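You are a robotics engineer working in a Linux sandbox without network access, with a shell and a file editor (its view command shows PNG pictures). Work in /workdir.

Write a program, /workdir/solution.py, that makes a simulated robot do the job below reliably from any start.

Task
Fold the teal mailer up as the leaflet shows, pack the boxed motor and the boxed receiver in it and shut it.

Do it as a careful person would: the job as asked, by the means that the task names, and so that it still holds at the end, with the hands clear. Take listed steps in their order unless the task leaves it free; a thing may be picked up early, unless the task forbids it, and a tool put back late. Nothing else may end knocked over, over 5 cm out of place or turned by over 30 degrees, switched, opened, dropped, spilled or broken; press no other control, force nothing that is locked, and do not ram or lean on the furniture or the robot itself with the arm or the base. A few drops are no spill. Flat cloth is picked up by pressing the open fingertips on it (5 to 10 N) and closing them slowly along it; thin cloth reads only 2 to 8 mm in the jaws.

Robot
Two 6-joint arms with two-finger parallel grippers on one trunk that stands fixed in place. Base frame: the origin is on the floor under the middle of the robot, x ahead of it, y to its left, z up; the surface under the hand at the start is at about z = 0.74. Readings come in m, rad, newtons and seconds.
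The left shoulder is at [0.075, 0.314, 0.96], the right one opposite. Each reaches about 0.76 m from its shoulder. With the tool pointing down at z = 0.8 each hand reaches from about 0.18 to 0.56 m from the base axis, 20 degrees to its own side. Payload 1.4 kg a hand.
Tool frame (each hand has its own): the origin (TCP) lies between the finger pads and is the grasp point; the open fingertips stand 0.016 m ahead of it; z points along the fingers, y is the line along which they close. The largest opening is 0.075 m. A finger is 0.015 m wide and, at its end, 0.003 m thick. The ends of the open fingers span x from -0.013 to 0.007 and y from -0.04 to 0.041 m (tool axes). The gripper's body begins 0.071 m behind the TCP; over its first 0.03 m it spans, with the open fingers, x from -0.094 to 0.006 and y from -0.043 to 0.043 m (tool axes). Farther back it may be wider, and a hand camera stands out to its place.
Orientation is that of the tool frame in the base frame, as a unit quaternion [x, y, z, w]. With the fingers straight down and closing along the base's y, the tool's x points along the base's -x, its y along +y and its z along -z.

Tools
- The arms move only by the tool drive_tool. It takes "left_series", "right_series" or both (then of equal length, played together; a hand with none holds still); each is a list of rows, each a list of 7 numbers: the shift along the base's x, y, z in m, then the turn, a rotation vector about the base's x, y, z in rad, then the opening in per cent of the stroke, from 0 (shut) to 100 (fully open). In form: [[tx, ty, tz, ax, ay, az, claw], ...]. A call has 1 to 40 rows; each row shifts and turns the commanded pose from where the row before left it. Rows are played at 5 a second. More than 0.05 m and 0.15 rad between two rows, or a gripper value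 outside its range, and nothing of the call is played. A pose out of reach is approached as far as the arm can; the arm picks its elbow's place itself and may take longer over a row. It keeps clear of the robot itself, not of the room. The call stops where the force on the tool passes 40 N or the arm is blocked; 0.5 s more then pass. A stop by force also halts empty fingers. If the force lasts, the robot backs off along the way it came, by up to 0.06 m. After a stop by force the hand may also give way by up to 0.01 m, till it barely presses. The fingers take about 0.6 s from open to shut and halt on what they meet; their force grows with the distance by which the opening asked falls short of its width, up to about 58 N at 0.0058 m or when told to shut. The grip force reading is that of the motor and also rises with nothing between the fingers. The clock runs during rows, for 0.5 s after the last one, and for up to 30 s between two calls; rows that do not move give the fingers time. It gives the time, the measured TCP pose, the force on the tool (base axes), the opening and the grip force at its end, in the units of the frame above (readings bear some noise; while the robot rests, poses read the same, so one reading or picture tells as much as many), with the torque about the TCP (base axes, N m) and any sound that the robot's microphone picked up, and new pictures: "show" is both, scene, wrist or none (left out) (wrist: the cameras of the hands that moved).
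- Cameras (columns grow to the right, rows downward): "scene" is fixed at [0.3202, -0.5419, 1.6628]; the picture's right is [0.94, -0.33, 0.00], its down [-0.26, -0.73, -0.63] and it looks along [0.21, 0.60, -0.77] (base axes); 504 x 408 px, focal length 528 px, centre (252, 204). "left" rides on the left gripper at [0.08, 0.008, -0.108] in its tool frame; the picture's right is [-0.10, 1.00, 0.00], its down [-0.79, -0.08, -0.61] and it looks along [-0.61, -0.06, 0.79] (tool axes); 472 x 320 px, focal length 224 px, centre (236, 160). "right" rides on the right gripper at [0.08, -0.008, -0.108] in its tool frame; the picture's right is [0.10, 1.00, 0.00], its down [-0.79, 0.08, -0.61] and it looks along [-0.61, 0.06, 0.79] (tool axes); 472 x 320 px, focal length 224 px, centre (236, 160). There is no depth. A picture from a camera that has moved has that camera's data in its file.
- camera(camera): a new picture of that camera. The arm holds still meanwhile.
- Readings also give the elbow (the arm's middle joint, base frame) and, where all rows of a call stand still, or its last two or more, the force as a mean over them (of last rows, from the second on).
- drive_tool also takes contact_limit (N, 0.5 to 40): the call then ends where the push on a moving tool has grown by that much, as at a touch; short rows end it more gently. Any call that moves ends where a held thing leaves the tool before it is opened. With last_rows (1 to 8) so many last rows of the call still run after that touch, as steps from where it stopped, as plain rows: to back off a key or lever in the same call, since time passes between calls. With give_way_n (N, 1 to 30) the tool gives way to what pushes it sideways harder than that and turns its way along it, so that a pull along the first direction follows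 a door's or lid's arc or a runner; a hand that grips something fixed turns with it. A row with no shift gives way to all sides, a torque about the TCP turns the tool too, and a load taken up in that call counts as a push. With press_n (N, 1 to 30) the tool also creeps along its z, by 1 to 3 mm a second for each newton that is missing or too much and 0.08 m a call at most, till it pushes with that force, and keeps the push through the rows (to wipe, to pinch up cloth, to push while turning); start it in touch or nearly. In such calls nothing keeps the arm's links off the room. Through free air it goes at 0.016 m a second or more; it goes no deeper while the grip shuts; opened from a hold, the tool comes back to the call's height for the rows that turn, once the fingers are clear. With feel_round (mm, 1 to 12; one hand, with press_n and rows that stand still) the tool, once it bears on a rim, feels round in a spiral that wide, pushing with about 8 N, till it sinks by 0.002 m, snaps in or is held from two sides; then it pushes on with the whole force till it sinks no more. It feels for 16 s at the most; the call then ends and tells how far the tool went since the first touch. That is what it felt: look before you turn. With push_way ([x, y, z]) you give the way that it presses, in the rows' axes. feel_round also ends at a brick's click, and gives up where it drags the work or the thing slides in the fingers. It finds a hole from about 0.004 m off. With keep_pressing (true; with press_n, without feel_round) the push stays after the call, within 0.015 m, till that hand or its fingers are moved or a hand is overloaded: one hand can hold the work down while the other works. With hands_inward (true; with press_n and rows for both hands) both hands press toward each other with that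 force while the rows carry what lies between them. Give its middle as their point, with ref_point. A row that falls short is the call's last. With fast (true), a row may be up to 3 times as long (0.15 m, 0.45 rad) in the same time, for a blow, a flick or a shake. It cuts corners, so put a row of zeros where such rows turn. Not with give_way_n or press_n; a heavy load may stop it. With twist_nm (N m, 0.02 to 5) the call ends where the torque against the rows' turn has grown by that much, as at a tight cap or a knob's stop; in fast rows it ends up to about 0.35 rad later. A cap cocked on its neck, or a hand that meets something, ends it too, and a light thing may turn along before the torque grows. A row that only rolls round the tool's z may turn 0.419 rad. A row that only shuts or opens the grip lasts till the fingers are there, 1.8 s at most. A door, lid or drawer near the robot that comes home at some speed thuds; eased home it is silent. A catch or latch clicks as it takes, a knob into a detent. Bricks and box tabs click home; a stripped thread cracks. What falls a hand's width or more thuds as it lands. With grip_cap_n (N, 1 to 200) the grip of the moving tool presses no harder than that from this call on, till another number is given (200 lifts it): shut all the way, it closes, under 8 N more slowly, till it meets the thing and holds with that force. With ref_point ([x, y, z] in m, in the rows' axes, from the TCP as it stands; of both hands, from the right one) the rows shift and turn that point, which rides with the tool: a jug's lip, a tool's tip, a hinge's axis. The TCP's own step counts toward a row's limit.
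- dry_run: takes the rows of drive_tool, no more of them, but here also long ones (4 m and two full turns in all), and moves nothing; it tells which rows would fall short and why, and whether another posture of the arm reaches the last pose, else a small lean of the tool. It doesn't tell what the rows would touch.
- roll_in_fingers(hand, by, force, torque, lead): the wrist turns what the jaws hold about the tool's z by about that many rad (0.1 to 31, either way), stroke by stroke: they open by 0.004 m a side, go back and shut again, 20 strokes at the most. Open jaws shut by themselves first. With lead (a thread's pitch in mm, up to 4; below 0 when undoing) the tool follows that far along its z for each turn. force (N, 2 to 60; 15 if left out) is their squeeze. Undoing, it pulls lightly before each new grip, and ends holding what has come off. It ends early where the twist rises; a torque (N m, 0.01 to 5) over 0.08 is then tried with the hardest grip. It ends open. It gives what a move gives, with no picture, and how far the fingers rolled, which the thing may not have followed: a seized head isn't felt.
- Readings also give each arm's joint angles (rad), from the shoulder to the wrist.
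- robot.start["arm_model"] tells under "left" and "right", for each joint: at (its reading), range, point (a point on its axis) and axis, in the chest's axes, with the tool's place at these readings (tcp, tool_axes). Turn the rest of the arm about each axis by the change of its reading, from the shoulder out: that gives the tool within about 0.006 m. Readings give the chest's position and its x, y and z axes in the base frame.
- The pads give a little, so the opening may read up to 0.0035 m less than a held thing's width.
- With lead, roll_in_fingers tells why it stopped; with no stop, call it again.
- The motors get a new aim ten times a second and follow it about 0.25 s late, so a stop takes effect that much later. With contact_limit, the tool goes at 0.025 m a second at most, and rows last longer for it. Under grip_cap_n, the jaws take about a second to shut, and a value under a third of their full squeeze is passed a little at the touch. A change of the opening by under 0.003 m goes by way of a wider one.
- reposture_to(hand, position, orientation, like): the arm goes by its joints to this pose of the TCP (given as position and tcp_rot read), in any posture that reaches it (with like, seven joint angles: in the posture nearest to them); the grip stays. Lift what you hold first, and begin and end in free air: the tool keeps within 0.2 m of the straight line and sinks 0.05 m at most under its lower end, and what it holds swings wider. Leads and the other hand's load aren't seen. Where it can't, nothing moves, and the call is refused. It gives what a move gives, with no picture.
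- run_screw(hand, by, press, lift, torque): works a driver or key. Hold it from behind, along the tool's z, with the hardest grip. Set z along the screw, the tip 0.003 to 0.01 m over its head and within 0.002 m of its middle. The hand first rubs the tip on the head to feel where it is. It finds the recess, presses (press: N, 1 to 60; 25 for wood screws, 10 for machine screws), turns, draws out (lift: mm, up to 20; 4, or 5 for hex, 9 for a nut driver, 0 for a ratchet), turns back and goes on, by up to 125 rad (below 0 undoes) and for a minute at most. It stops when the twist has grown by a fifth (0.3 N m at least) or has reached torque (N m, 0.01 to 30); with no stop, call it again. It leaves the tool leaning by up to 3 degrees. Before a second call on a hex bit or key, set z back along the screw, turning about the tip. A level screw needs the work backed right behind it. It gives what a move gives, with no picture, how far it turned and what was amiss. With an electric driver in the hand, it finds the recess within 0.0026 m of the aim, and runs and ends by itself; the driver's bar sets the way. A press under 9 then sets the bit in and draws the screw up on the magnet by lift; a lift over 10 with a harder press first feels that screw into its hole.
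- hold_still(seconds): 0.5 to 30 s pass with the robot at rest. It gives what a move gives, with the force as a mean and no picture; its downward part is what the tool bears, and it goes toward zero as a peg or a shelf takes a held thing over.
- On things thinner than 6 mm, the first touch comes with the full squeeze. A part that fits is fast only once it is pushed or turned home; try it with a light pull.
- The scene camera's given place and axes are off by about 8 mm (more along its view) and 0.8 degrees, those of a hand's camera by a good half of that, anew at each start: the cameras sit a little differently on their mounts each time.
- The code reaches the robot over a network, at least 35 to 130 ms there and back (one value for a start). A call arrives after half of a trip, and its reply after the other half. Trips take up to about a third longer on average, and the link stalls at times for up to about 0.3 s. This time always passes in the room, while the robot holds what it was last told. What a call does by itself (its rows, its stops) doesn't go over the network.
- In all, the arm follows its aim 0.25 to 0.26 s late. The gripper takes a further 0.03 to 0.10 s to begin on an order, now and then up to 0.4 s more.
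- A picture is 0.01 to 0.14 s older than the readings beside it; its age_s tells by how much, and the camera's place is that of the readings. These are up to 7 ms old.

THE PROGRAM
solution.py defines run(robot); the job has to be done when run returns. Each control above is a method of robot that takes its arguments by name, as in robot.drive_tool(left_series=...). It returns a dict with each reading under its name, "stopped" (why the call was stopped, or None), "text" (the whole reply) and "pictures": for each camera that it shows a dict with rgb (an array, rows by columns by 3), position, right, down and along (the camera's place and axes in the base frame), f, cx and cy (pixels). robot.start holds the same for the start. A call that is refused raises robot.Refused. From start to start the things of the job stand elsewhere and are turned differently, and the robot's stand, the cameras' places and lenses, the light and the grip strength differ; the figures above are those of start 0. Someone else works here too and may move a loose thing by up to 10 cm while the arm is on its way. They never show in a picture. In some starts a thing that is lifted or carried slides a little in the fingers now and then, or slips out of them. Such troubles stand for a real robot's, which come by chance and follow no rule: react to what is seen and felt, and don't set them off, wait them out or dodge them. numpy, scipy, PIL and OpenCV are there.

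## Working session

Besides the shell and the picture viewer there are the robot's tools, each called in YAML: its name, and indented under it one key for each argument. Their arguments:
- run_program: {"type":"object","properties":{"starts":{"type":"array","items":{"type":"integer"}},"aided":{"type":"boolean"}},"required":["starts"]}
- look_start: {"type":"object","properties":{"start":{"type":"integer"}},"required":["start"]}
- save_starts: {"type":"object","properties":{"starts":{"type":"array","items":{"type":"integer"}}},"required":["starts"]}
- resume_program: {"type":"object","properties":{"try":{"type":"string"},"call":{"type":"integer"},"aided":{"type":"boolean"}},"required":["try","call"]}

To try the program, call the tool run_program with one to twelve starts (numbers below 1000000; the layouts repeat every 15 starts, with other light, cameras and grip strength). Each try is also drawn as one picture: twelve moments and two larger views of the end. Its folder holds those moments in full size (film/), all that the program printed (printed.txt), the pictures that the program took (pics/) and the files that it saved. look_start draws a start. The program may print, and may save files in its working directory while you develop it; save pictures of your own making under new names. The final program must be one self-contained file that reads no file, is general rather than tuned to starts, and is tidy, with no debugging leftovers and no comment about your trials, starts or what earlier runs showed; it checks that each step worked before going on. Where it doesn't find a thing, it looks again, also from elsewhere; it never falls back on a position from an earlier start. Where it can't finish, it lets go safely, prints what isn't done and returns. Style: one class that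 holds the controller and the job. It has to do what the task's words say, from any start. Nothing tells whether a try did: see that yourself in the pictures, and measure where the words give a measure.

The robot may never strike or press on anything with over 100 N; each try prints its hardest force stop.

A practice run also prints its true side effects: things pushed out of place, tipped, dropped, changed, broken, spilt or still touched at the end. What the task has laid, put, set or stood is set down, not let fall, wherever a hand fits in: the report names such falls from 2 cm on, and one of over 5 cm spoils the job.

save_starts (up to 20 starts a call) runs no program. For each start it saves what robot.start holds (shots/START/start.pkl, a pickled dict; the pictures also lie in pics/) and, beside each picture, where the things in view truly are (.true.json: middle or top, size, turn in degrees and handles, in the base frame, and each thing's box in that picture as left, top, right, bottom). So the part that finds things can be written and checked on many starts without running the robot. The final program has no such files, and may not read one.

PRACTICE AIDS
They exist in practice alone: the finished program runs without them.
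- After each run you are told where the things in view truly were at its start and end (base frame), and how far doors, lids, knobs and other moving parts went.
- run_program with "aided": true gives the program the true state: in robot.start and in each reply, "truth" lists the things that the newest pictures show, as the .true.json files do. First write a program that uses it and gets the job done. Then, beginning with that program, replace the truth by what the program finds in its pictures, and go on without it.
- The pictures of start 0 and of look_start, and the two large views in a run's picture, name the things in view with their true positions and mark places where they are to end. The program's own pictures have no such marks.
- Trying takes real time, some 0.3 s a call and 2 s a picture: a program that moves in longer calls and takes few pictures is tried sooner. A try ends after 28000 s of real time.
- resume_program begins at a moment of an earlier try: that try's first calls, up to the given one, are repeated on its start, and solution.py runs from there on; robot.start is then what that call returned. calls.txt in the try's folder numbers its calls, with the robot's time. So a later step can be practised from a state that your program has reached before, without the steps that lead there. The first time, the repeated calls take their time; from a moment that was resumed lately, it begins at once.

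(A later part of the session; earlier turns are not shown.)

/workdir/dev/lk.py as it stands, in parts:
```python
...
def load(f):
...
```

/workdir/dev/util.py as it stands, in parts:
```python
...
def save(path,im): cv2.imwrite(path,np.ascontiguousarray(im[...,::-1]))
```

```bash
cd /workdir/src; cat 7_sides.py 8_lid.py 9_tail.py dev.py mk.py x/a.py; cat ../dev/l.sh ../dev/ll.sh ../dev/sim.py
```

```text
    # ---- Side walls ----

    def note_strip(self, side, *degrees):
        for name, value in zip(('outer', 'top', 'inner'), degrees):
            self.note(side, name, value, 8 if name == 'outer' else 4)

    def lift_strip(self, side):
        """Get the fingertips under a side strip while the mailer is tipped, and crease its outer wall."""
        def poker(degrees, force=0, gap=0):
            self.note_strip(side, degrees, force * 3, force * 2)
            return self.against(side, 'inner', (185, -8), attitude(50, 90, 0, -20), force * Z, gap)

        under = self.at(side, (187, -10, 9), attitude(50, 90, 0, -20))
        self.move({side: [self.shifted(side, under, (70, 0, 90)), self.shifted(side, under, (60, 0, 30))]})
        self.move({-side: [self.at(-side, (40, 50, 140), attitude(14, 45, 70))]})
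        release = self.tip_up(-side, 28, self.angle('back') - 5)
        self.move({side: [self.shifted(side, under, (30, 0, 3)), under]}, 12)
        self.log('under', self.peek(side))  #D
        self.move({-side: release + [self.at(-side, (35, 65, 125), attitude(14, 60, 50))]}, 15)
        self.pin(-side, self.angle('back'))
        self.log('pinned', self.peek(-side))  #D
        self.move({side: [poker(degrees, 1.4) for degrees in range(20, 91, 10)]}, 8)
        self.log('raised', self.peek(-side))  #D
        self.move({side: [poker(70, .7), poker(48), poker(40, gap=10)]}, 14)
        self.move({side: [self.shifted(side, poker(40, gap=10), (45, 0, 15))]})
        self.note_strip(side, 41, 1, 1)
        self.look(side, -side, shift=8)

    def wrap_strip(self, side):
        """Lead the strip over the ears with one finger, then squeeze its tab into the slot."""
        def finger(angles, normal=0, push=(0, 0, 0), gap=0, opening=58):
            self.note_strip(side, *angles)
            opening = min(opening, .7 * sum(angles))
            panel = self.lie(side, 'inner')
            tilt = np.interp(sum(angles), (90, 135, 160, 195, 220, 240), (48, 50, 40, 31, 18, 4))
            axes = attitude(tilt, 90, 0, np.interp(sum(angles), (100, 200), (-20, -32)))
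            place = carry(panel, (188, -8, -gap - self.ahead(axes, panel[:3, 2], 1)))
            return self.at(side, place + turn(Y, tilt) @ X * opening / 2, axes, opening, panel[:3, 2] * normal + push)

        def jaws(opening, height=21, outside=86, down=0):
            return self.at(side, (outside - max(opening, 10) / 2, 2, height), attitude(-1, 90, 0, -32), opening, -down * Z)

        start = finger([self.angle((name, side)) for name in ('outer', 'top', 'inner')], gap=5)
        self.move({side: [self.shifted(side, start, (35, 0, -5))]})
        self.move({side: [start]}, 10)
        for group in [[((60, 3, 2), 1), ((75, 4, 3), 1.3), ((89, 6, 5), 1.6), ((90, 16, 12), 2.6),
                       ((90, 35, 11), 2.2), ((90, 55, 9), 1.8, -.5 * X), ((90, 75, 10), 1.5, -X)],
                      [((89, 92, 18), 1.8, -X), ((88, 92, 40), 2), ((88, 90, 60), 2)]]:
            self.move({side: [finger(*step) for step in group]}, 5)
            self.log(group[-1][0], self.peek(-side))  #D
        self.move({side: [finger((88, 90, 60), 2, opening=opening) for opening in (50, 42, 36)]}, 5)
        self.move({side: [jaws(28), jaws(28), jaws(22), jaws(22), jaws(16), jaws(16)]}, 5)
        self.clicked = False
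        for opening in (12.3, 11.4, 10.7, 10, 9.3, 8.5):
            self.move({side: [jaws(opening + 4, 27)] * 2 + [jaws(opening, 27)] * 2 + [jaws(opening, 23, down=3), jaws(opening, 17, down=4)]
                       + [jaws(opening + 4, 17, down=4)] * 4}, 3)
            self.log(opening, self.peek(-side))  #D
            if self.clicked:
                break
        self.move({side: [jaws(30, outside=95)] * 3}, 5)
        self.log('open', self.peek(-side))  #D
        self.move({side: [jaws(30, 90, 95)]}, 12)
        self.note_strip(side, 89, 82, 97)

    def press_wall(self, side):
        """Press a side wall's top level, so that its tab goes home and its creases take a set."""
        def presser(height, force=0):
            return self.at(side, (77, 0, height + 3), attitude(0, 90, 0, -32), push=-force * Z)

        self.move({side: [presser(85), presser(85), presser(68)]}, 15)
        self.move({side: [presser(61), presser(61, 12)]}, 3)
        self.log('pressed', self.peek(-side))  #D
        self.wait(8)
        self.move({side: [presser(61), presser(90)]}, 8)
        self.log('free', self.peek(-side))  #D
        self.note_strip(side, 89, 87, 92)

    def lean_lid(self, side):
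        """Bend the lid back, out of the hands' way."""
        def finger(degrees, force=0, gap=0):
            self.expect('lid', degrees, 6)
            panel = self.lie(side, 'tuck')
            return self.at(side, carry(panel, (48, 203, CARD + 3 + gap)), attitude(48, 45, 40), push=-force * panel[:3, 2])

        rest = self.angle('lid')
        self.move({side: [finger(rest, gap=45), finger(rest, gap=8)]})
        self.move({side: [finger(degrees, 1.3) for degrees in np.linspace(rest - 8, -42, 5)]}, 10)
        self.log('leant', self.peek(side))  #D
        self.wait(6)
        self.move({side: [finger(-25, .5), finger(-10), finger(-10, gap=45)]}, 15)
        self.expect('lid', -20, 8)

    def hold_back_wall(self, side):
        """Take the back wall by an ear, stand it upright and press the ear down on the floor."""
        def grip(degrees, opening=0, back=0, down=0):
            self.expect('back', degrees, 3)
            return self.pinch(side, 'back ear', 90, (105, 73), axes, opening, back, push=-down * Z)

        rest = self.angle('back')
        self.expect('back', 90, 3)
        axes = self.lie(side, 'back ear', 90)[:3, :3].T @ attitude(2, 90, 0, -47)
        self.move({side: [grip(rest, 30, 90), grip(rest, 30, 45)]})
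        self.move({side: [grip(rest, 30), grip(rest, 12), grip(rest, 0), grip(rest, 0)]}, 10)
        self.move({side: [grip(degrees, down=5) for degrees in np.linspace(rest, 91, 5)] + [grip(91, down=18)]}, 6)
        self.note(side, 'back ear', 90, 4)

    def clamp(self, side):
        """Hold the mailer by the top of a finished side wall."""
        def jaws(height, opening, down=0):
            return self.at(side, (79.7, -6 - (height - 46) * 1.2, height), attitude(1.5, 90, 0, -52), opening, -down * Z)

        self.move({side: [jaws(100, 34), jaws(70, 34), jaws(46, 34)]}, 20)
        self.move({side: [jaws(46, 16), jaws(46, 4), jaws(46, 4), jaws(46, 4, 8)]})

    def release(self, side, crease=0, degrees=0):
        """Let go of a wall, after easing it back about its crease so that it does not snap."""
        arm, origin = self.arms[side], self.mailer()
        pose = origin @ hinge(X, Y * crease, np.radians(degrees)) @ np.linalg.inv(origin) @ self.true_pose(arm, arm.joints)
        self.move({side: [SimpleNamespace(pose=pose, opening=arm.opening, push=-down * Z) for down in (3, 1)]}, 3)
        self.log('eased', self.peek(-side))  #D
        self.move({side: [self.here(side, opening=opening) for opening in (8, 8, 12, 12, 18, 18)]})
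        self.log('opened', self.peek(-side))  #D
        self.move({side: [self.here(side, 40 * Z - 35 * pose[:3, 2])]}, 15)
        self.log('out', self.peek(-side))  #D
    def carry_mailer(self, side, target):
        """Slide the held mailer until it lies square at the target."""
        arm, start, end = self.arms[side], self.mailer(), self.square_frame(target)
        held = np.linalg.inv(start) @ self.true_pose(arm, arm.joints)
        self.move({side: [SimpleNamespace(pose=origin @ held, opening=arm.opening, push=-Z) for origin in (start, end)]}, 6)
        self.state[:3] = *target, -np.pi / 2


    # ---- Lid ----

    def fold_wing(self, side):
        """Fold a wing nearly flat and hold it there, until it springs back no farther than square."""
        def poker(degrees, force=0, gap=0):
            self.note(side, 'wing', degrees)
            self.expect('lid', lid + force * 3 * np.cos(np.radians(degrees)), 3)
            return self.against(side, 'wing', (109, 153), attitude(55, 85, 0, -20), force * Z, gap)

        for deeper in (3, 1.5, 5, 9):
            start, lid = self.angle(('wing', side)), self.angle('lid')
            behind = poker(start, gap=6)
            self.move({side: [self.shifted(side, behind, (50, -10, 35)), self.shifted(side, behind, (30, 0, 6))]})
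            self.move({side: [behind]}, 6)
            self.move({side: [poker(degrees, 1.6, -deeper * degrees / 158) for degrees in np.linspace(start + 8, 158, 12)]}, 6)
            self.log('wing', deeper, self.peek(side, -side))  #D
            self.wait(10)
            self.move({side: [poker(135, 1), poker(112, .5), poker(92), poker(80, gap=8)]}, 10)
            self.move({side: [self.shifted(side, poker(80, gap=8), (45, -5, 30))]})
            self.note(side, 'wing', 88)
            self.look(side)
            if self.angle(('wing', side)) > 87:
                return
        raise Failed('a wing does not stay folded')

    def closing(self):
        """How many degrees forward of upright the lid stands."""
        return self.angle('lid') + self.angle('back') - 90

    def set_lid(self, closing, tuck):
        """Expect the lid this many degrees forward of upright, and the tuck flap at its angle."""
        self.expect('lid', closing + 90 - self.angle('back'), 6)
        self.expect('tuck', tuck, 8)

    def fold_tuck(self, side):
        """Crease the tuck flap while the other hand holds the front wall, then bring the lid forward by it."""
        def about(opening, x=48, y=214):
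            return self.at(side, carry(self.lie(side, 'tuck'), (x, y, CARD / 2)), attitude(4, 0, 90, -34), opening)

        def grip(closing, tuck, opening=0, back=0, down=7):
            self.set_lid(closing, tuck)
            return self.pinch(side, 'tuck', tuck, (48, 214), attitude(-90, 0, 90, -34), opening, back, push=-down * Z)

        self.move({side: [about(50, 150, 220), about(50, 95, 225)]})
        self.move({side: [about(opening) for opening in (50, 25, 25, 14, 14, 0, 0, 0)]}, 8)
        self.log('tuck pinched', self.arms[side].width, self.peek(-side))  #D
        self.move({side: [grip(-20, degrees, down=3) for degrees in (27, 40, 52, 65)]}, 6)
        self.log('tuck folded', self.peek(-side))  #D
        self.release(-side)
        self.stand_by(-side)
        self.move({side: [grip(-20, 65, down=5), grip(-20, 86, down=5)]}, 6)
        self.log('tuck most', self.peek(-side))  #D
        self.wait(6)
        self.move({side: [grip(-5, 66), grip(10, 53), grip(24, 43, down=5)]}, 6)
        self.log('lid forward', self.peek(-side))  #D
        self.wait(8)
        self.move({side: [grip(14, 48, down=2), grip(8, 50, down=0), grip(8, 50, 12, down=0), grip(8, 50, 30, down=0)]}, 6)
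        self.move({side: [grip(8, 50, 30, 50, 0)]}, 15)

    def back_up(self, side):
        """Stand the fingers behind the back wall, so that the mailer cannot slide away."""
        stop = self.against(side, 'back', (0, 86), attitude(54, 90, 0), gap=-3)
        self.move({side: [self.shifted(side, stop, (130, 0, 70)), self.shifted(side, stop, (70, 30, 45)),
                          self.shifted(side, stop, (0, 18, 0))]})
        self.move({side: [stop]}, 4)
        return [self.shifted(side, stop, (0, 18, 0)), self.shifted(side, stop, (110, 20, 70))]

    def close_lid(self, side):
        """Lead the tuck flap into the box with one finger, and press the lid down with the other."""
        def on_tuck(closing, tuck, tilt, force=0, lift=0):
            self.set_lid(closing, tuck)
            axes, flap = attitude(tilt, 0, 90, -33), self.lie(side, 'tuck')
            front = carry(flap, (0, 227, -self.ahead(axes, flap[:3, 2], 1)))
            return self.at(side, front + turn(X, tilt) @ Y * 24.7 + lift * Z, axes, 47, force * (flap[:3, 2] - .3 * Z))

        def on_lid(closing, tilt, opening, down):
            self.set_lid(closing, 80)
            axes, lid = attitude(tilt, 0, 90, -33), self.lie(side, 'lid')
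            behind = carry(lid, (0, 152, -self.ahead(axes, lid[:3, 2], 1)))
            return self.at(side, behind - turn(X, tilt) @ Y * (opening / 2 + 1.25), axes, opening, -down * Z)

        start = self.closing(), self.angle('tuck')
        self.move({side: [self.shifted(side, on_tuck(*start, 14), (40, 0, 40)), on_tuck(*start, 14, lift=12)]}, 25)
        self.move({side: [on_tuck(*start, 14, .3), on_tuck(max(30, start[0] + 8), 66, 14, 1.2)]}, 5)
        self.log('A', self.peek(side))  #D
        self.move({side: [on_tuck(42, 82, 16, 1.8), on_tuck(50, 97, 19, 2.4)]}, 5)
        self.log('B', self.peek(side))  #D
        self.move({side: [on_tuck(58, 97, 20, 2.5), on_tuck(67, 93, 20, 2.5)]}, 4)
        self.log('C', self.peek(side))  #D
        self.move({side: [on_lid(71, 17, 47, 5)]}, 3)
        self.log('D', self.peek(side))  #D
        self.move({side: [on_lid(74, 13, 56, 6), on_lid(76, 8, 62, 7)]}, 3)
        self.log('D2', self.peek(side))  #D
        self.steer(side, [on_lid(closing, 3, 66, 8) for closing in (82, 88, 92)], 4)
        self.log('E', self.peek(side))  #D
        self.wait(10)
        self.log('E2', self.peek(side))  #D
        self.move({side: [self.here(side), self.here(side, 25 * Z)]}, 6)
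        self.log('F', self.peek(side))  #D
        self.move({side: [self.here(side, 90 * Z)]})

    def press_lid(self, side):
        """Press the lid's front edge home and keep it there until its crease has taken a set."""
        self.hold(side, (0, -22, 58), attitude(10, 45, 60), 8)
        self.log('G', self.peek(-side))  #D
        self.wait(15)
        self.let_go(side, 60)
        self.set_lid(90, 90)

def run(robot):
    MailerJob(robot).run()
    # ---- development ----
    calls = 0
    clicked = False
    verbose = True
    truth = {}
    out = None

    def log(self, *a):
        if MailerJob.out is None:
            MailerJob.out = open('log.txt', 'w')
        f = lambda v: np.array2string(v, precision=1, suppress_small=True, max_line_width=200) if isinstance(v, np.ndarray) else (f'{v:.2f}' if isinstance(v, float) else str(v))
        print(self.calls, *map(f, a), file=MailerJob.out, flush=True)

    def keep_truth(self, reply):
        for t in reply.get('truth') or []:
            self.truth[t['name']] = dict(t, call=self.calls)

    def true_angles(self, since):
        out = {}
        for p in PANELS[1:]:
            n = p if isinstance(p, str) else HANDS[p[1]] + ' ' + p[0]
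            n = n.replace('wing', 'lid wing').replace('top', 'wall top').replace('outer', 'outer wall').replace('inner', 'inner wall')
            n = {'front': 'front wall', 'back': 'back wall', 'tuck': 'tuck flap'}.get(n, n)
            t = self.truth.get('teal mailer ' + n)
            if t and t['call'] > since:
                out[p] = t['now']
        return out

    @staticmethod
    def short(p):
        return p if isinstance(p, str) else 'RL'[p[1] < 0] + ''.join(w[0] for w in p[0].split())

    def trace(self, paths):
        M = self.mailer()
        for side in paths if self.verbose or self.reading['stopped'] or 'heard' in self.reading['text'] or 'approached' in self.reading['text'] else ():
            arm = self.arms[side]
            mirror = np.array([side, 1, 1])
            err = (self.true_pose(arm, arm.joints)[:3, 3] - arm.goal[:3, 3]) @ M[:3, :3] * mirror
            ex = [l[:260].replace("out of reach, approached as far as the arm can","OOR") for l in self.reading['text'].split('\n') if not l.startswith(('left_', 'right_', 'left joints', 'right joints', 'time_s', 'chest', 'stops so far'))]
            self.log(' ', arm.name[0], self.tip(side), 'e', err, 'F', self.felt(side) @ M[:3, :3] * mirror, 'w%.0f' % arm.width, *ex, *(['GAP %.0f' % self.gap()] if self.gap() < 35 else []))

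    def mark(self, name):
        import pickle
        d = {k: v for k, v in vars(self).items() if k not in ('robot', 'reading', 'panel_map', 'edge_points', 'edge_normals', 'edge_owners', 'edge_is_cut')}
        pickle.dump(d, open(f'mark_{name}.pkl', 'wb'))
        self.log('MARK', name, 't=%.0f' % self.reading['time_s'])

    def overlay(self, view, state, name):
        im = cv2.resize(np.uint8(255 * (view.rgb / 255) ** .8), None, fx=2, fy=2, interpolation=cv2.INTER_CUBIC)
        if hasattr(view, 'hits') and len(view.hits) == len(view.edges.points):
            for p, h in zip(self.visible_edges(view, state).pixels if 0 else view.edges.pixels, view.hits):
                cv2.circle(im, tuple(np.int32((p * 2 + .5) * 8)), 8, (255, 255, 0) if h else (255, 0, 0), -1, shift=3)
        cv2.drawContours(im, cv2.findContours(cv2.resize(view.hidden, None, fx=2, fy=2), cv2.RETR_LIST, cv2.CHAIN_APPROX_SIMPLE)[0], -1, (120, 120, 255))
        cv2.imwrite(name, im[..., ::-1])

    def save_look(self, views, spread, true):
        import pickle
        vs = [dict(vars(v), rgb=np.uint8(v.rgb), teal=None, tint=None, evidence=None) for v in views]
        pickle.dump((vs, self.state.copy(), spread, true), open(f'look_{self.calls:03d}.pkl', 'wb'))

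    def report(self, views, fit, true):
        d = (fit.state[:2] - self.state[:2])
        a = np.degrees(fit.state[3:]); sd = np.degrees(np.sqrt(np.diag(fit.spread)[3:]))
        txt = ' '.join(f"{self.short(p)}={v:.0f}" + (f"~{s:.0f}" if s > 2.5 else '') + (f"({true[p]:.0f})" if p in true else '') for p, v, s in zip(PANELS[1:], a, sd) if abs(v) > 2.5 or abs(true.get(p, 0)) > 1.5)
        self.log('LOOK', [v.side for v in views], '%.2f/%d' % (fit.share, fit.sought.sum()), fit.state[:2], '%.1f' % wrap(np.degrees(fit.state[2])), 'd', d, txt)
        for v in views:
            self.overlay(v, fit.state, f'v{self.calls:03d}_{HANDS.get(v.side, "scene")[0]}.jpg')

    def peek(self, *sides):
        since = self.calls
        for side in sides:
            self.calls += 1
            self.keep_truth(self.robot.camera(camera=HANDS.get(side, 'scene')))
        t = self.truth.get('teal mailer', {})
        return ' '.join([str(t.get('centre')), str(t.get('yaw'))] + [f'{self.short(p)}={a:.1f}' for p, a in self.true_angles(since).items() if abs(a) > .45])

    _clouds = {}

    def cloud(self, w):
        from scipy.spatial import ConvexHull
        w = int(round(w / 5) * 5)
        if w not in self._clouds:
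            P = []
            for piece in self.hand_shape(w):
                for t in piece[ConvexHull(piece).simplices].astype(float):
                    n = int(max(np.linalg.norm(t[0] - t[1]), np.linalg.norm(t[0] - t[2]), np.linalg.norm(t[1] - t[2])) / 9) + 1
                    P += [t[0] + (t[1] - t[0]) * i / n + (t[2] - t[0]) * j / n for i in range(n + 1) for j in range(n + 1 - i)]
            P = np.array(P)
            self._clouds[w] = P[np.unique(np.round(P / 8), axis=0, return_index=True)[1]]
        return self._clouds[w]

    def body(self, arm, joints):
        pose, p, ax = self.chain(arm, joints)
        links = np.vstack([np.linspace(a, b, 14) for a, b in [(p[2], p[3]), (p[3], p[4]), (p[4], p[5]), (p[4] - 30 * ax[4], p[4] + 30 * ax[4])]])
        return carry(pose, self.cloud(arm.width)), links

    def gap(self, joints=None):
        from scipy.spatial import cKDTree
        if joints is None:
            shift = lambda arm: self.true_pose(arm, arm.joints) @ np.linalg.inv(self.chain(arm, arm.joints)[0])
            a, b = [[carry(shift(arm), q) for q in self.body(arm, arm.joints)] for arm in self.arms.values()]
        else:
            a, b = [self.body(arm, q) for arm, q in zip(self.arms.values(), joints)]
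        return min(cKDTree(a[i]).query(b[k], distance_upper_bound=160)[0].min() - 36 * (i + k) for i in (0, 1) for k in (0, 1))

#!/usr/bin/env python3
"""mk.py final | mk.py [exp.py] [RUN mark]"""
import sys,glob,base64,zlib,os,pickle
os.chdir('/workdir/src');a=sys.argv[1:]
parts=sorted(glob.glob('[0-8]*_*.py'));body=''.join(open(p).read() for p in parts)
if a==['final']:
    s=''.join(l for l in (body+open('9_tail.py').read()).splitlines(True) if not l.rstrip().endswith('#D'))
else:
    s=body+open('dev.py').read()
    if a and a[0].endswith('.py'): s+='\n'+open('x/lib.py').read()+open('x/'+a.pop(0)).read()
    else: s+='\ndef exp(job): job.run()\n'
    if a:
        d=glob.glob(f'/workdir/runs/{a[0]}*')[0];raw=open(f'{d}/mark_{a[1]}.pkl','rb').read()
        s+=f'''
def run(robot):
    import pickle,zlib,base64
    job=MailerJob.__new__(MailerJob);vars(job).update(pickle.loads(zlib.decompress(base64.b64decode({base64.b64encode(zlib.compress(raw))!r}))))
    job.robot,job.reading=robot,robot.start;job.build_blank()
    for arm in job.arms.values(): job.read_arm(arm)
    exp(job)
'''
        print('resume',d[9:],pickle.loads(raw)['calls'])
    else: s+='\ndef run(robot):\n    exp(MailerJob(robot))\n'
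open(os.environ.get('OUT','/workdir/solution.py'),'w').write(s)
def exp(j):
    j.verbose=False
    j.look(RIGHT,LEFT)
    j.hold_front_wall(LEFT,j.angle('front'));j.look(RIGHT);j.fold_wing(RIGHT);j.stand_by(RIGHT);j.release(LEFT);j.stand_by(LEFT);j.look(RIGHT,LEFT)
    j.hold_front_wall(RIGHT,j.angle('front'));j.look(LEFT);j.fold_wing(LEFT);j.mark('wings')
    j.fold_tuck(LEFT);j.stand_by(LEFT);j.look(RIGHT,LEFT,shift=8);j.mark('tuck');j.verbose=True
    for k in range(2):
        back=j.back_up(LEFT);j.look(RIGHT,shift=3);j.close_lid(RIGHT);j.move({LEFT:back});j.stand_by(RIGHT);j.stand_by(LEFT)
        j.look(RIGHT,LEFT,shift=8);j.verbose=False
        if j.closing()>75: break
    j.mark('shut')
    if j.closing()>75:
        j.press_lid(RIGHT);j.stand_by(RIGHT);j.look(RIGHT,LEFT);j.wait(25);j.log(j.peek(1,-1,0))
#!/bin/bash
# print the log of the newest (or given) run
d=$(ls -d /workdir/runs/${1:-}* | tail -1); echo $d; sed 's/  */ /g; s/\[ /[/g; s/ \]/]/g' $d/log.txt
#!/bin/bash
/workdir/dev/l.sh $1 | sed -E 's/ [RL](fe|be|o|t|i)=[-0-9.~()]+//g' | cut -c1-200
#!/usr/bin/env python3
"""dry-run solution.py offline on a fake robot that goes where it is told (finds unreachable poses and crashes)"""
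import sys,os,pickle,glob,numpy as np,runpy,traceback
from scipy.spatial.transform import Rotation
os.makedirs('/tmp/sim',exist_ok=True);os.chdir('/tmp/sim')
G=runpy.run_path('/workdir/solution.py');MJ=G['MailerJob']
st=pickle.load(open('/workdir/shots/3/start.pkl','rb'))
class Rb:
    start=st;t=0
    def drive_tool(s,**k):
        s.t+=.2*max(len(v) for n,v in k.items() if n.endswith('series'))+.7
        return dict(st,stopped=None,text='',time_s=s.t)
    def hold_still(s,**k): return dict(st,stopped=None,text='',time_s=s.t)
def read_arm(self,arm):
    if not hasattr(arm,'wanted'): return old(self,arm)
    arm.joints=arm.wanted;arm.read=self.chain(arm,arm.joints)[0];arm.width=max(arm.opening,2.5)
old=MJ.read_arm;MJ.read_arm=read_arm
MJ.true_angles=lambda s,k:{p:99 for p in G['PANELS']}
MJ.peek=lambda s,*a:'';MJ.look=lambda s,*a,**k:True;MJ.mark=lambda s,n:None
def trace(self,paths):
    for a in self.arms.values():
        if not hasattr(a,'rows'): a.rows=[(a.wanted,self.solve(a,a.aim,a.wanted)[0],a.opening)]
    rows=[a.rows if a.side in paths else a.rows[-1:] for a in self.arms.values()]
    n=max(map(len,rows));g=[];m=[]
    for i in sorted({*range(0,n,2),n-1}):
        r=[x[min(i,len(x)-1)] for x in rows]
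        for a,x in zip(self.arms.values(),r): a.width=x[2]
        g.append([self.gap([x[k] for x in r]) for k in (0,1)]+[i])
    g=np.array(g);w=[]
    for a,rr in zip(self.arms.values(),rows):
        if a.side in paths:
            q=np.array([x[k] for x in rr for k in (0,1)]);mg=np.minimum(q-a.limits[:,0],np.minimum(a.limits[:,1],[9,9,2.75,9,9,9])-q).min(0)
            if mg.min()<.12: w.append(f'{a.name[0]}J{mg.argmin()+1} {mg.min():.2f}')
    for k,nm in enumerate(('GAP','AIMGAP')):
        if g[:,k].min()<(12,22)[k]: w.append(f'{nm} {g[:,k].min():.0f}@{g[g[:,k].argmin(),2]:.0f}/{n}')
    if PACE[0]>=12 or os.environ.get('C'):
        import cv2
        if not DT: DT.extend(cv2.distanceTransform(np.uint8(self.panel_map!=i+1),cv2.DIST_L2,5)/2 for i in range(len(G['PANELS'])))
        F=np.linalg.inv(self.panel_frames(self.state)[0])
        for a,rr in zip(self.arms.values(),rows):
            if a.side not in paths: continue
            best={}
            for i,x in enumerate(rr):
                c=self.cloud(x[2]);c=c[c[:,2]<-10];P=G['carry'](self.true_pose(a,x[0]),c)
                v=P[:,2].min()-740
                if v<best.get('table',(3,))[0]: best['table']=(v,i,0)
                for k,f in enumerate(F):
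                    L=G['carry'](f,P);cell=np.clip((L[:,:2]+(210,110))*2,0,(839,719));ex=np.linalg.norm(cell/2-(210,110)-L[:,:2],axis=1);cell=cell.astype(int)
                    d=np.hypot(DT[k][cell[:,1],cell[:,0]]+ex,L[:,2]-1.5)-1.5;need=np.minimum(-c[:,2]*.12,10);j=(d-need).argmin();nm=self.short(G['PANELS'][k])
                    if d[j]-need[j]<0 and d[j]<best.get(nm,(99,))[0]: best[nm]=(d[j],i,-c[j,2])
            w+=[f'{a.name[0]}:{k}{v[0]:.0f}@{v[1]}/{len(rr)}s{v[2]:.0f}' for k,v in best.items()]
    for a,rr in zip(self.arms.values(),rows):
        if a.side in paths:
            B=[self.body(a,x[k]) for x in rr[::2]+rr[-1:] for k in (0,1)]
            r=min(min(np.hypot(*b[0][:,:2].T).min(),np.hypot(*b[1][:,:2].T).min()-36) for b in B)
            if r<float(os.environ.get('R',192)): w.append(f'{a.name[0]}BODY {r:.0f} J3 {max(x[1][2] for x in rr):.2f}')
    if os.environ.get('V'): print(self.calls,g.round().tolist())
    if w: print(self.calls,[f'{f.name}:{f.lineno}' for f in traceback.extract_stack()[-6:-3] if 'solution' in f.filename],*w)
MJ.trace=trace
DT=[];PACE=[0];om=MJ.move
def move(self,paths,pace=35,**k): PACE[0]=pace;return om(self,paths,pace,**k)
MJ.move=move
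MJ.log=lambda s,*a:print(*a) if a and a[0]=='UNREACH' else None
r=Rb()
try: G['run'](r);print('ok t=%.0f'%r.t)
except Exception: print(traceback.format_exc(limit=-5)[-900:])
```

```bash
cd /workdir; cat dev/v.py; ls shots/11 shots/11/pics; python3 - <<'E'
import json
d=json.load(open('/workdir/shots/11/pics/000_scene.true.json'))
for t in (d if isinstance(d,list) else d.get('things',d)):
    if 'mailer ' in t['name']: continue
    print(t)
E
ls runs/051_start11 | head -50; ls runs/051_start11/pics | head -40
```

```text
#!/usr/bin/env python3
# v.py RUN scale cols glob[:crop]...  (looks in the run folder and its pics)
import sys,glob
from PIL import Image,ImageDraw
d=sorted(glob.glob('/workdir/runs/'+sys.argv[1]+'*'))[0];sc=float(sys.argv[2]);c=int(sys.argv[3]);ims=[]
for n in sys.argv[4:]:
    n,*crop=n.split(':')
    for f in sorted(glob.glob(f'{d}/{n}*.jpg')) or sorted(glob.glob(f'{d}/pics/{n}*.png')) or sorted(glob.glob(f'{d}/{n}*.png')):
        im=Image.open(f).convert('RGB');k=2 if f.endswith('jpg') else 1
        if crop: im=im.crop([int(v)*k for v in crop[0].split(',')])
        s=sc*472/im.width;im=im.resize((int(im.width*s),int(im.height*s)),Image.LANCZOS)
        ImageDraw.Draw(im).text((3,3),f.split('/')[-1][:-4],fill=(255,0,255));ims.append(im)
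W=max(i.width for i in ims);rows=[ims[i:i+c] for i in range(0,len(ims),c)]
M=Image.new('RGB',(W*c,sum(max(i.height for i in r) for r in rows)));y=0
for r in rows:
    for k,i in enumerate(r): M.paste(i,(k*W,y))
    y+=max(i.height for i in r)
M.save('/workdir/pics/a.png')
shots/11:
pics
start.pkl

shots/11/pics:
000_left.json
000_left.png
000_left.true.json
000_right.json
000_right.png
000_right.true.json
000_scene.json
000_scene.png
000_scene.true.json
{'name': 'teal mailer', 'centre': [0.485, -0.05, 0.741], 'size': [0.166, 0.089, 0.003], 'yaw': -88.0, 'tilt': 0, 'foot_top_z': [0.74, 0.743], 'box': [204, 167, 257, 220]}
{'name': 'boxed motor', 'centre': [0.521, 0.229, 0.75], 'size': [0.046, 0.046, 0.02], 'yaw': -107.0, 'tilt': 0, 'foot_top_z': [0.74, 0.76], 'box': [154, 248, 178, 272]}
{'name': 'boxed receiver', 'centre': [0.601, -0.247, 0.748], 'size': [0.054, 0.036, 0.016], 'yaw': -136.0, 'tilt': 0, 'foot_top_z': [0.74, 0.756], 'box': [224, 126, 242, 140]}
{'name': 'stubby aerial', 'centre': [0.418, 0.51, 0.761], 'size': [0.015, 0.015, 0.042], 'yaw': -90.0, 'tilt': 0, 'foot_top_z': [0.74, 0.782]}
{'name': 'pink drone battery', 'centre': [0.42, 0.42, 0.753], 'size': [0.06, 0.03, 0.027], 'yaw': -93.0, 'tilt': 0, 'foot_top_z': [0.74, 0.767]}
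{'name': 'red thumb nut', 'centre': [0.416, -0.503, 0.747], 'size': [0.02, 0.02, 0.014], 'yaw': -90.0, 'tilt': 0, 'foot_top_z': [0.74, 0.754], 'box': [313, 103, 319, 109]}
{'name': 'red thumb nut', 'centre': [0.416, -0.555, 0.747], 'size': [0.02, 0.02, 0.014], 'yaw': -90.0, 'tilt': 0, 'foot_top_z': [0.74, 0.754], 'box': [320, 93, 325, 100]}
{'name': 'purple thumb nut', 'centre': [0.418, 0.563, 0.748], 'size': [0.016, 0.016, 0.016], 'yaw': -90.0, 'tilt': 0, 'foot_top_z': [0.74, 0.756], 'box': [109, 395, 118, 403]}
{'name': 'guard post', 'centre': [0.49, -0.515, 0.784], 'size': [0.016, 0.016, 0.076], 'yaw': -90.0, 'tilt': 0, 'foot_top_z': [0.746, 0.822], 'box': [297, 79, 303, 96]}
{'name': 'guard post', 'centre': [0.49, -0.56, 0.784], 'size': [0.016, 0.016, 0.076], 'yaw': -90.0, 'tilt': 0, 'foot_top_z': [0.746, 0.822], 'box': [303, 72, 309, 88]}
{'name': 'brass spacer block', 'centre': [0.416, -0.635, 0.746], 'size': [0.071, 0.024, 0.012], 'yaw': -87.0, 'tilt': 0, 'foot_top_z': [0.74, 0.752], 'box': [325, 75, 338, 92]}
{'name': 'guard post', 'centre': [0.49, -0.605, 0.784], 'size': [0.016, 0.016, 0.076], 'yaw': -90.0, 'tilt': 0, 'foot_top_z': [0.746, 0.822], 'box': [308, 64, 314, 81]}
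{'name': 'yellow push-on propeller', 'centre': [0.548, 0.408, 0.748], 'size': [0.071, 0.077, 0.016], 'yaw': -39.0, 'tilt': 0, 'foot_top_z': [0.74, 0.756]}
{'name': 'red push-on propeller', 'centre': [0.548, 0.533, 0.748], 'size': [0.071, 0.077, 0.016], 'yaw': -70.0, 'tilt': 0, 'foot_top_z': [0.74, 0.756]}
{'name': 'top plate', 'centre': [0.418, 0.725, 0.746], 'size': [0.126, 0.036, 0.012], 'yaw': -88.0, 'tilt': 0, 'foot_top_z': [0.74, 0.751]}
calls.txt
film
film.png
log.txt
look_027.pkl
look_034.pkl
look_060.pkl
look_158.pkl
mark_cal2.pkl
pics
printed.txt
solution.py
v027_l.jpg
v027_r.jpg
v034_l.jpg
v034_r.jpg
v060_r.jpg
v158_l.jpg
000_left.json
000_left.png
000_right.json
000_right.png
000_scene.json
000_scene.png
002_scene.json
002_scene.png
003_right.json
003_right.png
004_left.json
004_left.png
006_right.json
006_right.png
007_left.json
007_left.png
010_right.json
010_right.png
011_left.json
011_left.png
013_right.json
013_right.png
014_left.json
014_left.png
017_right.json
017_right.png
018_left.json
018_left.png
020_right.json
020_right.png
021_left.json
021_left.png
022_scene.json
022_scene.png
029_right.json
029_right.png
030_left.json
030_left.png
038_right.json
038_right.png
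```

View /workdir/start0/pics/000_scene.png

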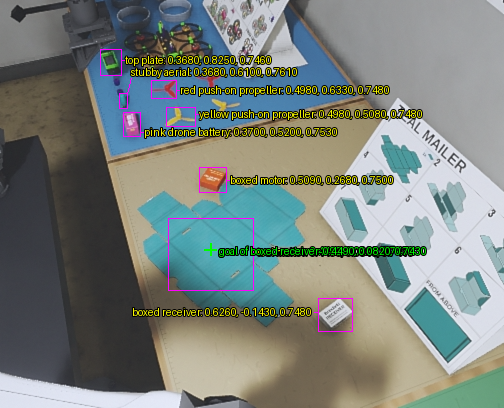

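```bash
cd /workdir; dev/v.py 051_start11 1 3 002_ 003_ 004_ 006_ 007_ 013_ 014_ 020_ 021_; ls runs | tr '\n' ' '
```

```text
002_start1 003_start3 004_start3 005_start3 006_start3 007_start3 008_start3 009_start3 010_start3 011_start3 012_start3 013_start11 013_start3 013_start5 014_start0 015_start0 016_start3 017_start3 018_start3 019_start3 020_start3 021_start3 022_start3 023_start3 024_start3 025_start3 026_start3 027_start3 028_start3 029_start3 030_start3 031_start3 032_start3 033_start3 034_start3 035_start3 036_start3 037_start3 038_start3 039_start3 040_start3 041_start3 042_start3 043_start3 044_start3 045_start3 046_start3 047_start3 048_start3 049_start3 050_start3 051_start11 051_start3 052_start3 053_start3 054_start3 055_start3 056_start3 057_start3 058_start3 059_start3 060_start3 061_start3 062_start3 063_start11 064_start11 065_start11 066_start11 067_start11 068_start11 069_start11 070_start11 071_start11 072_start11 073_start11 074_start11 075_start11 076_start11 077_start11 078_start11 079_start11 080_start11 081_start11 082_start11 083_start11 084_start11 085_start11 086_start11 087_start11 088_start11 089_start11 090_start11 091_start11 092_start11 
```

View /workdir/pics/a.png

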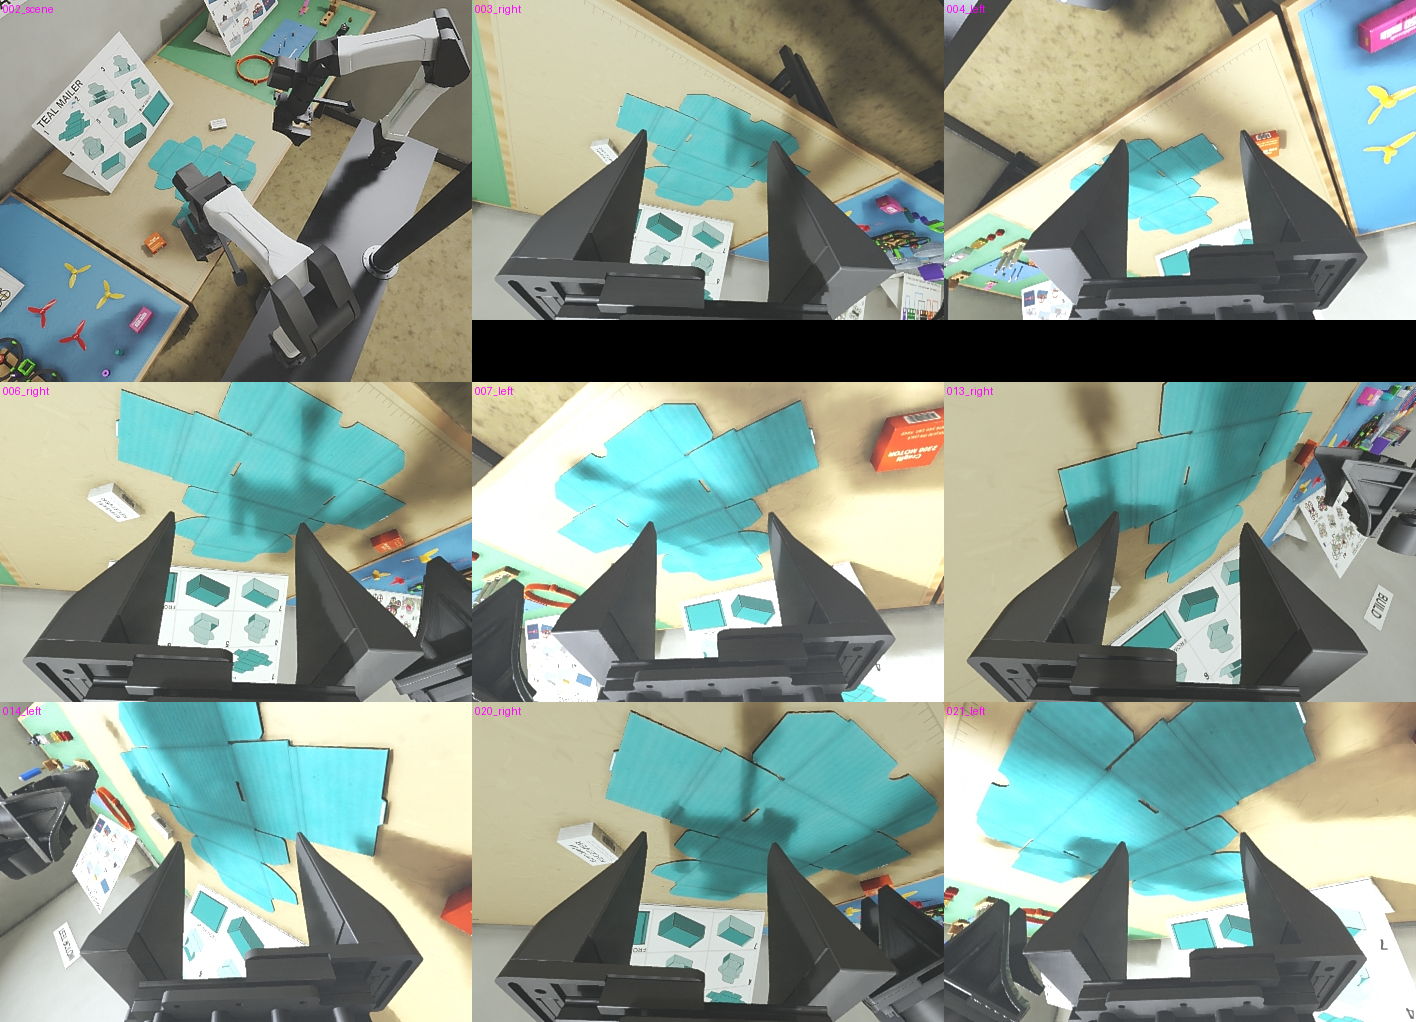

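```bash
cd /workdir; cat > /tmp/m.py <<'E'
import json,glob,numpy as np
from PIL import Image,ImageDraw
ims=[]
for s in range(15):
    for c in ('right','left'):
        d=json.load(open(f'shots/{s}/pics/000_{c}.true.json'))
        for t in (d if isinstance(d,list) else d.get('things',d)):
            if t['name']=='boxed receiver' and 'box' in t:
                l,u,r,b=t['box'];cx,cy=(l+r)//2,(u+b)//2
                im=Image.open(f'shots/{s}/pics/000_{c}.png').convert('RGB').crop((cx-35,cy-35,cx+35,cy+35)).resize((210,210),Image.BICUBIC)
                ImageDraw.Draw(im).text((2,2),f'{s}{c[0]}',fill=(255,0,255));ims.append(im)
M=Image.new('RGB',(210*6,210*((len(ims)+5)//6)))
for i,im in enumerate(ims): M.paste(im,(i%6*210,i//6*210))
M.save('pics/a.png')
for s in range(15):
    print(s,[ (int(np.median(a)), round(float((a.min(2)>245).mean()),2)) for c in ('scene','right','left') for a in [np.array(Image.open(f'shots/{s}/pics/000_{c}.png').convert('RGB'))]])
E
python3 /tmp/m.py
```

```text
0 [(139, 0.0), (131, 0.0), (98, 0.0)]
1 [(151, 0.0), (154, 0.01), (106, 0.0)]
2 [(125, 0.0), (153, 0.02), (130, 0.0)]
3 [(109, 0.0), (107, 0.0), (113, 0.0)]
4 [(111, 0.0), (142, 0.01), (102, 0.0)]
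5 [(132, 0.0), (122, 0.0), (92, 0.0)]
6 [(133, 0.0), (130, 0.0), (111, 0.0)]
7 [(129, 0.0), (126, 0.0), (88, 0.0)]
8 [(136, 0.0), (132, 0.0), (106, 0.0)]
9 [(141, 0.0), (131, 0.0), (122, 0.0)]
10 [(171, 0.05), (123, 0.0), (102, 0.0)]
11 [(142, 0.0), (119, 0.0), (152, 0.05)]
12 [(128, 0.0), (129, 0.0), (116, 0.0)]
13 [(122, 0.0), (115, 0.0), (91, 0.0)]
14 [(142, 0.0), (116, 0.0), (102, 0.0)]
```

View /workdir/pics/a.png

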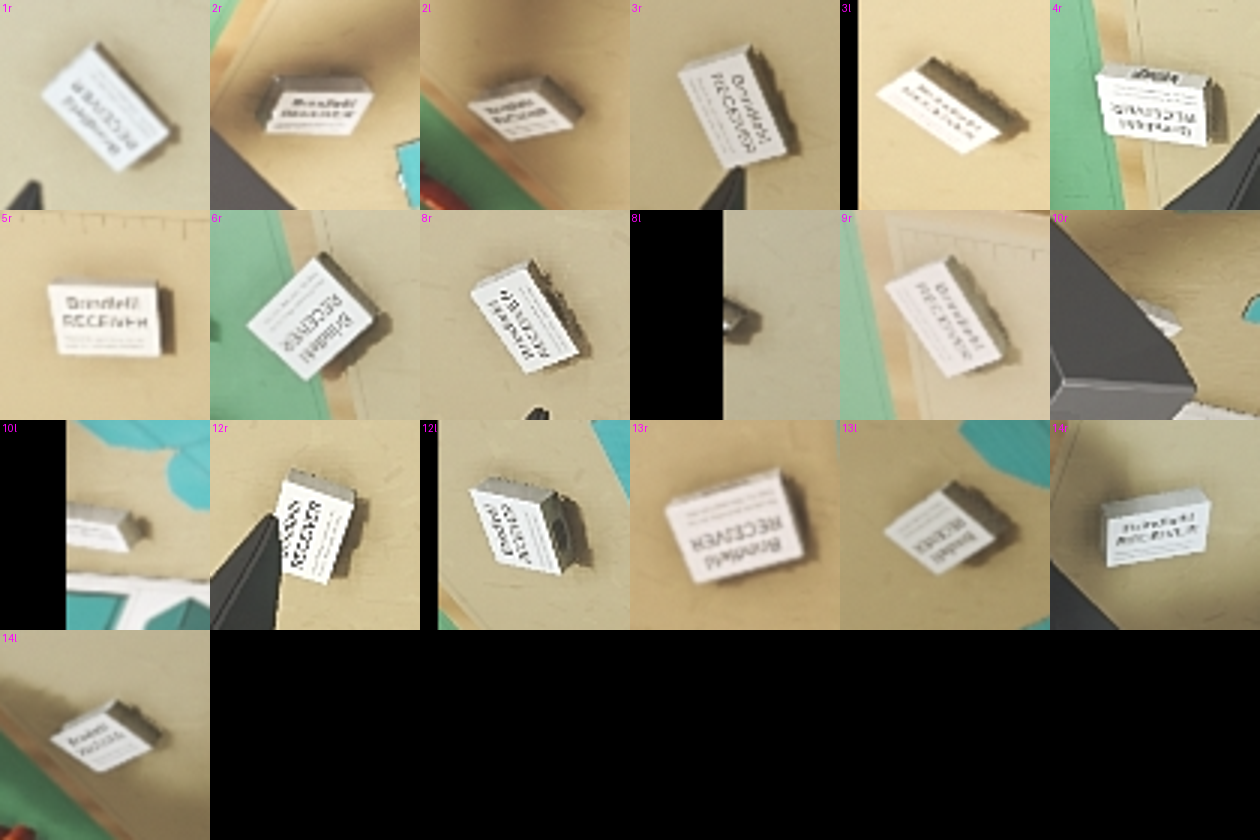

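```bash
cd /workdir; cat > /tmp/m.py <<'E'
import json,glob,numpy as np,cv2,pickle
ims=[]
xs=np.arange(820,100,-3);ys=np.arange(520,-520,-3)
G=np.stack(np.meshgrid(xs,ys,[741],indexing='ij'),-1)[:,:,0]/1e3
for s in range(15):
    st=pickle.load(open(f'shots/{s}/start.pkl','rb'))
    out=None
    p=st['pictures']['scene']
    L=(G-np.array(p['position']))@np.array([p['right'],p['down'],p['along']]).T
    u=(p['cx']-.5+p['f']*L[...,0]/L[...,2]).astype('f4');v=(p['cy']-.5+p['f']*L[...,1]/L[...,2]).astype('f4')
    im=cv2.remap(np.uint8(p['rgb']),u,v,cv2.INTER_LINEAR)
    for x in range(200,801,100): cv2.line(im,(0,(820-x)//3),(12,(820-x)//3),(255,0,0)); cv2.circle(im,(520//3,(820-x)//3),1,(255,0,0),-1)
    for y in (-300,300): cv2.circle(im,((520-y)//3,(820-400)//3),2,(255,0,0),-1)
    cv2.putText(im,str(s),(20,20),0,.6,(255,0,255),2)
    ims.append(im)
ims.append(ims[0]*0)
cv2.imwrite('pics/a.png',np.vstack([np.hstack(ims[i:i+4]) for i in range(0,16,4)])[...,::-1])
E
python3 /tmp/m.py
```

```text
(no output)
```

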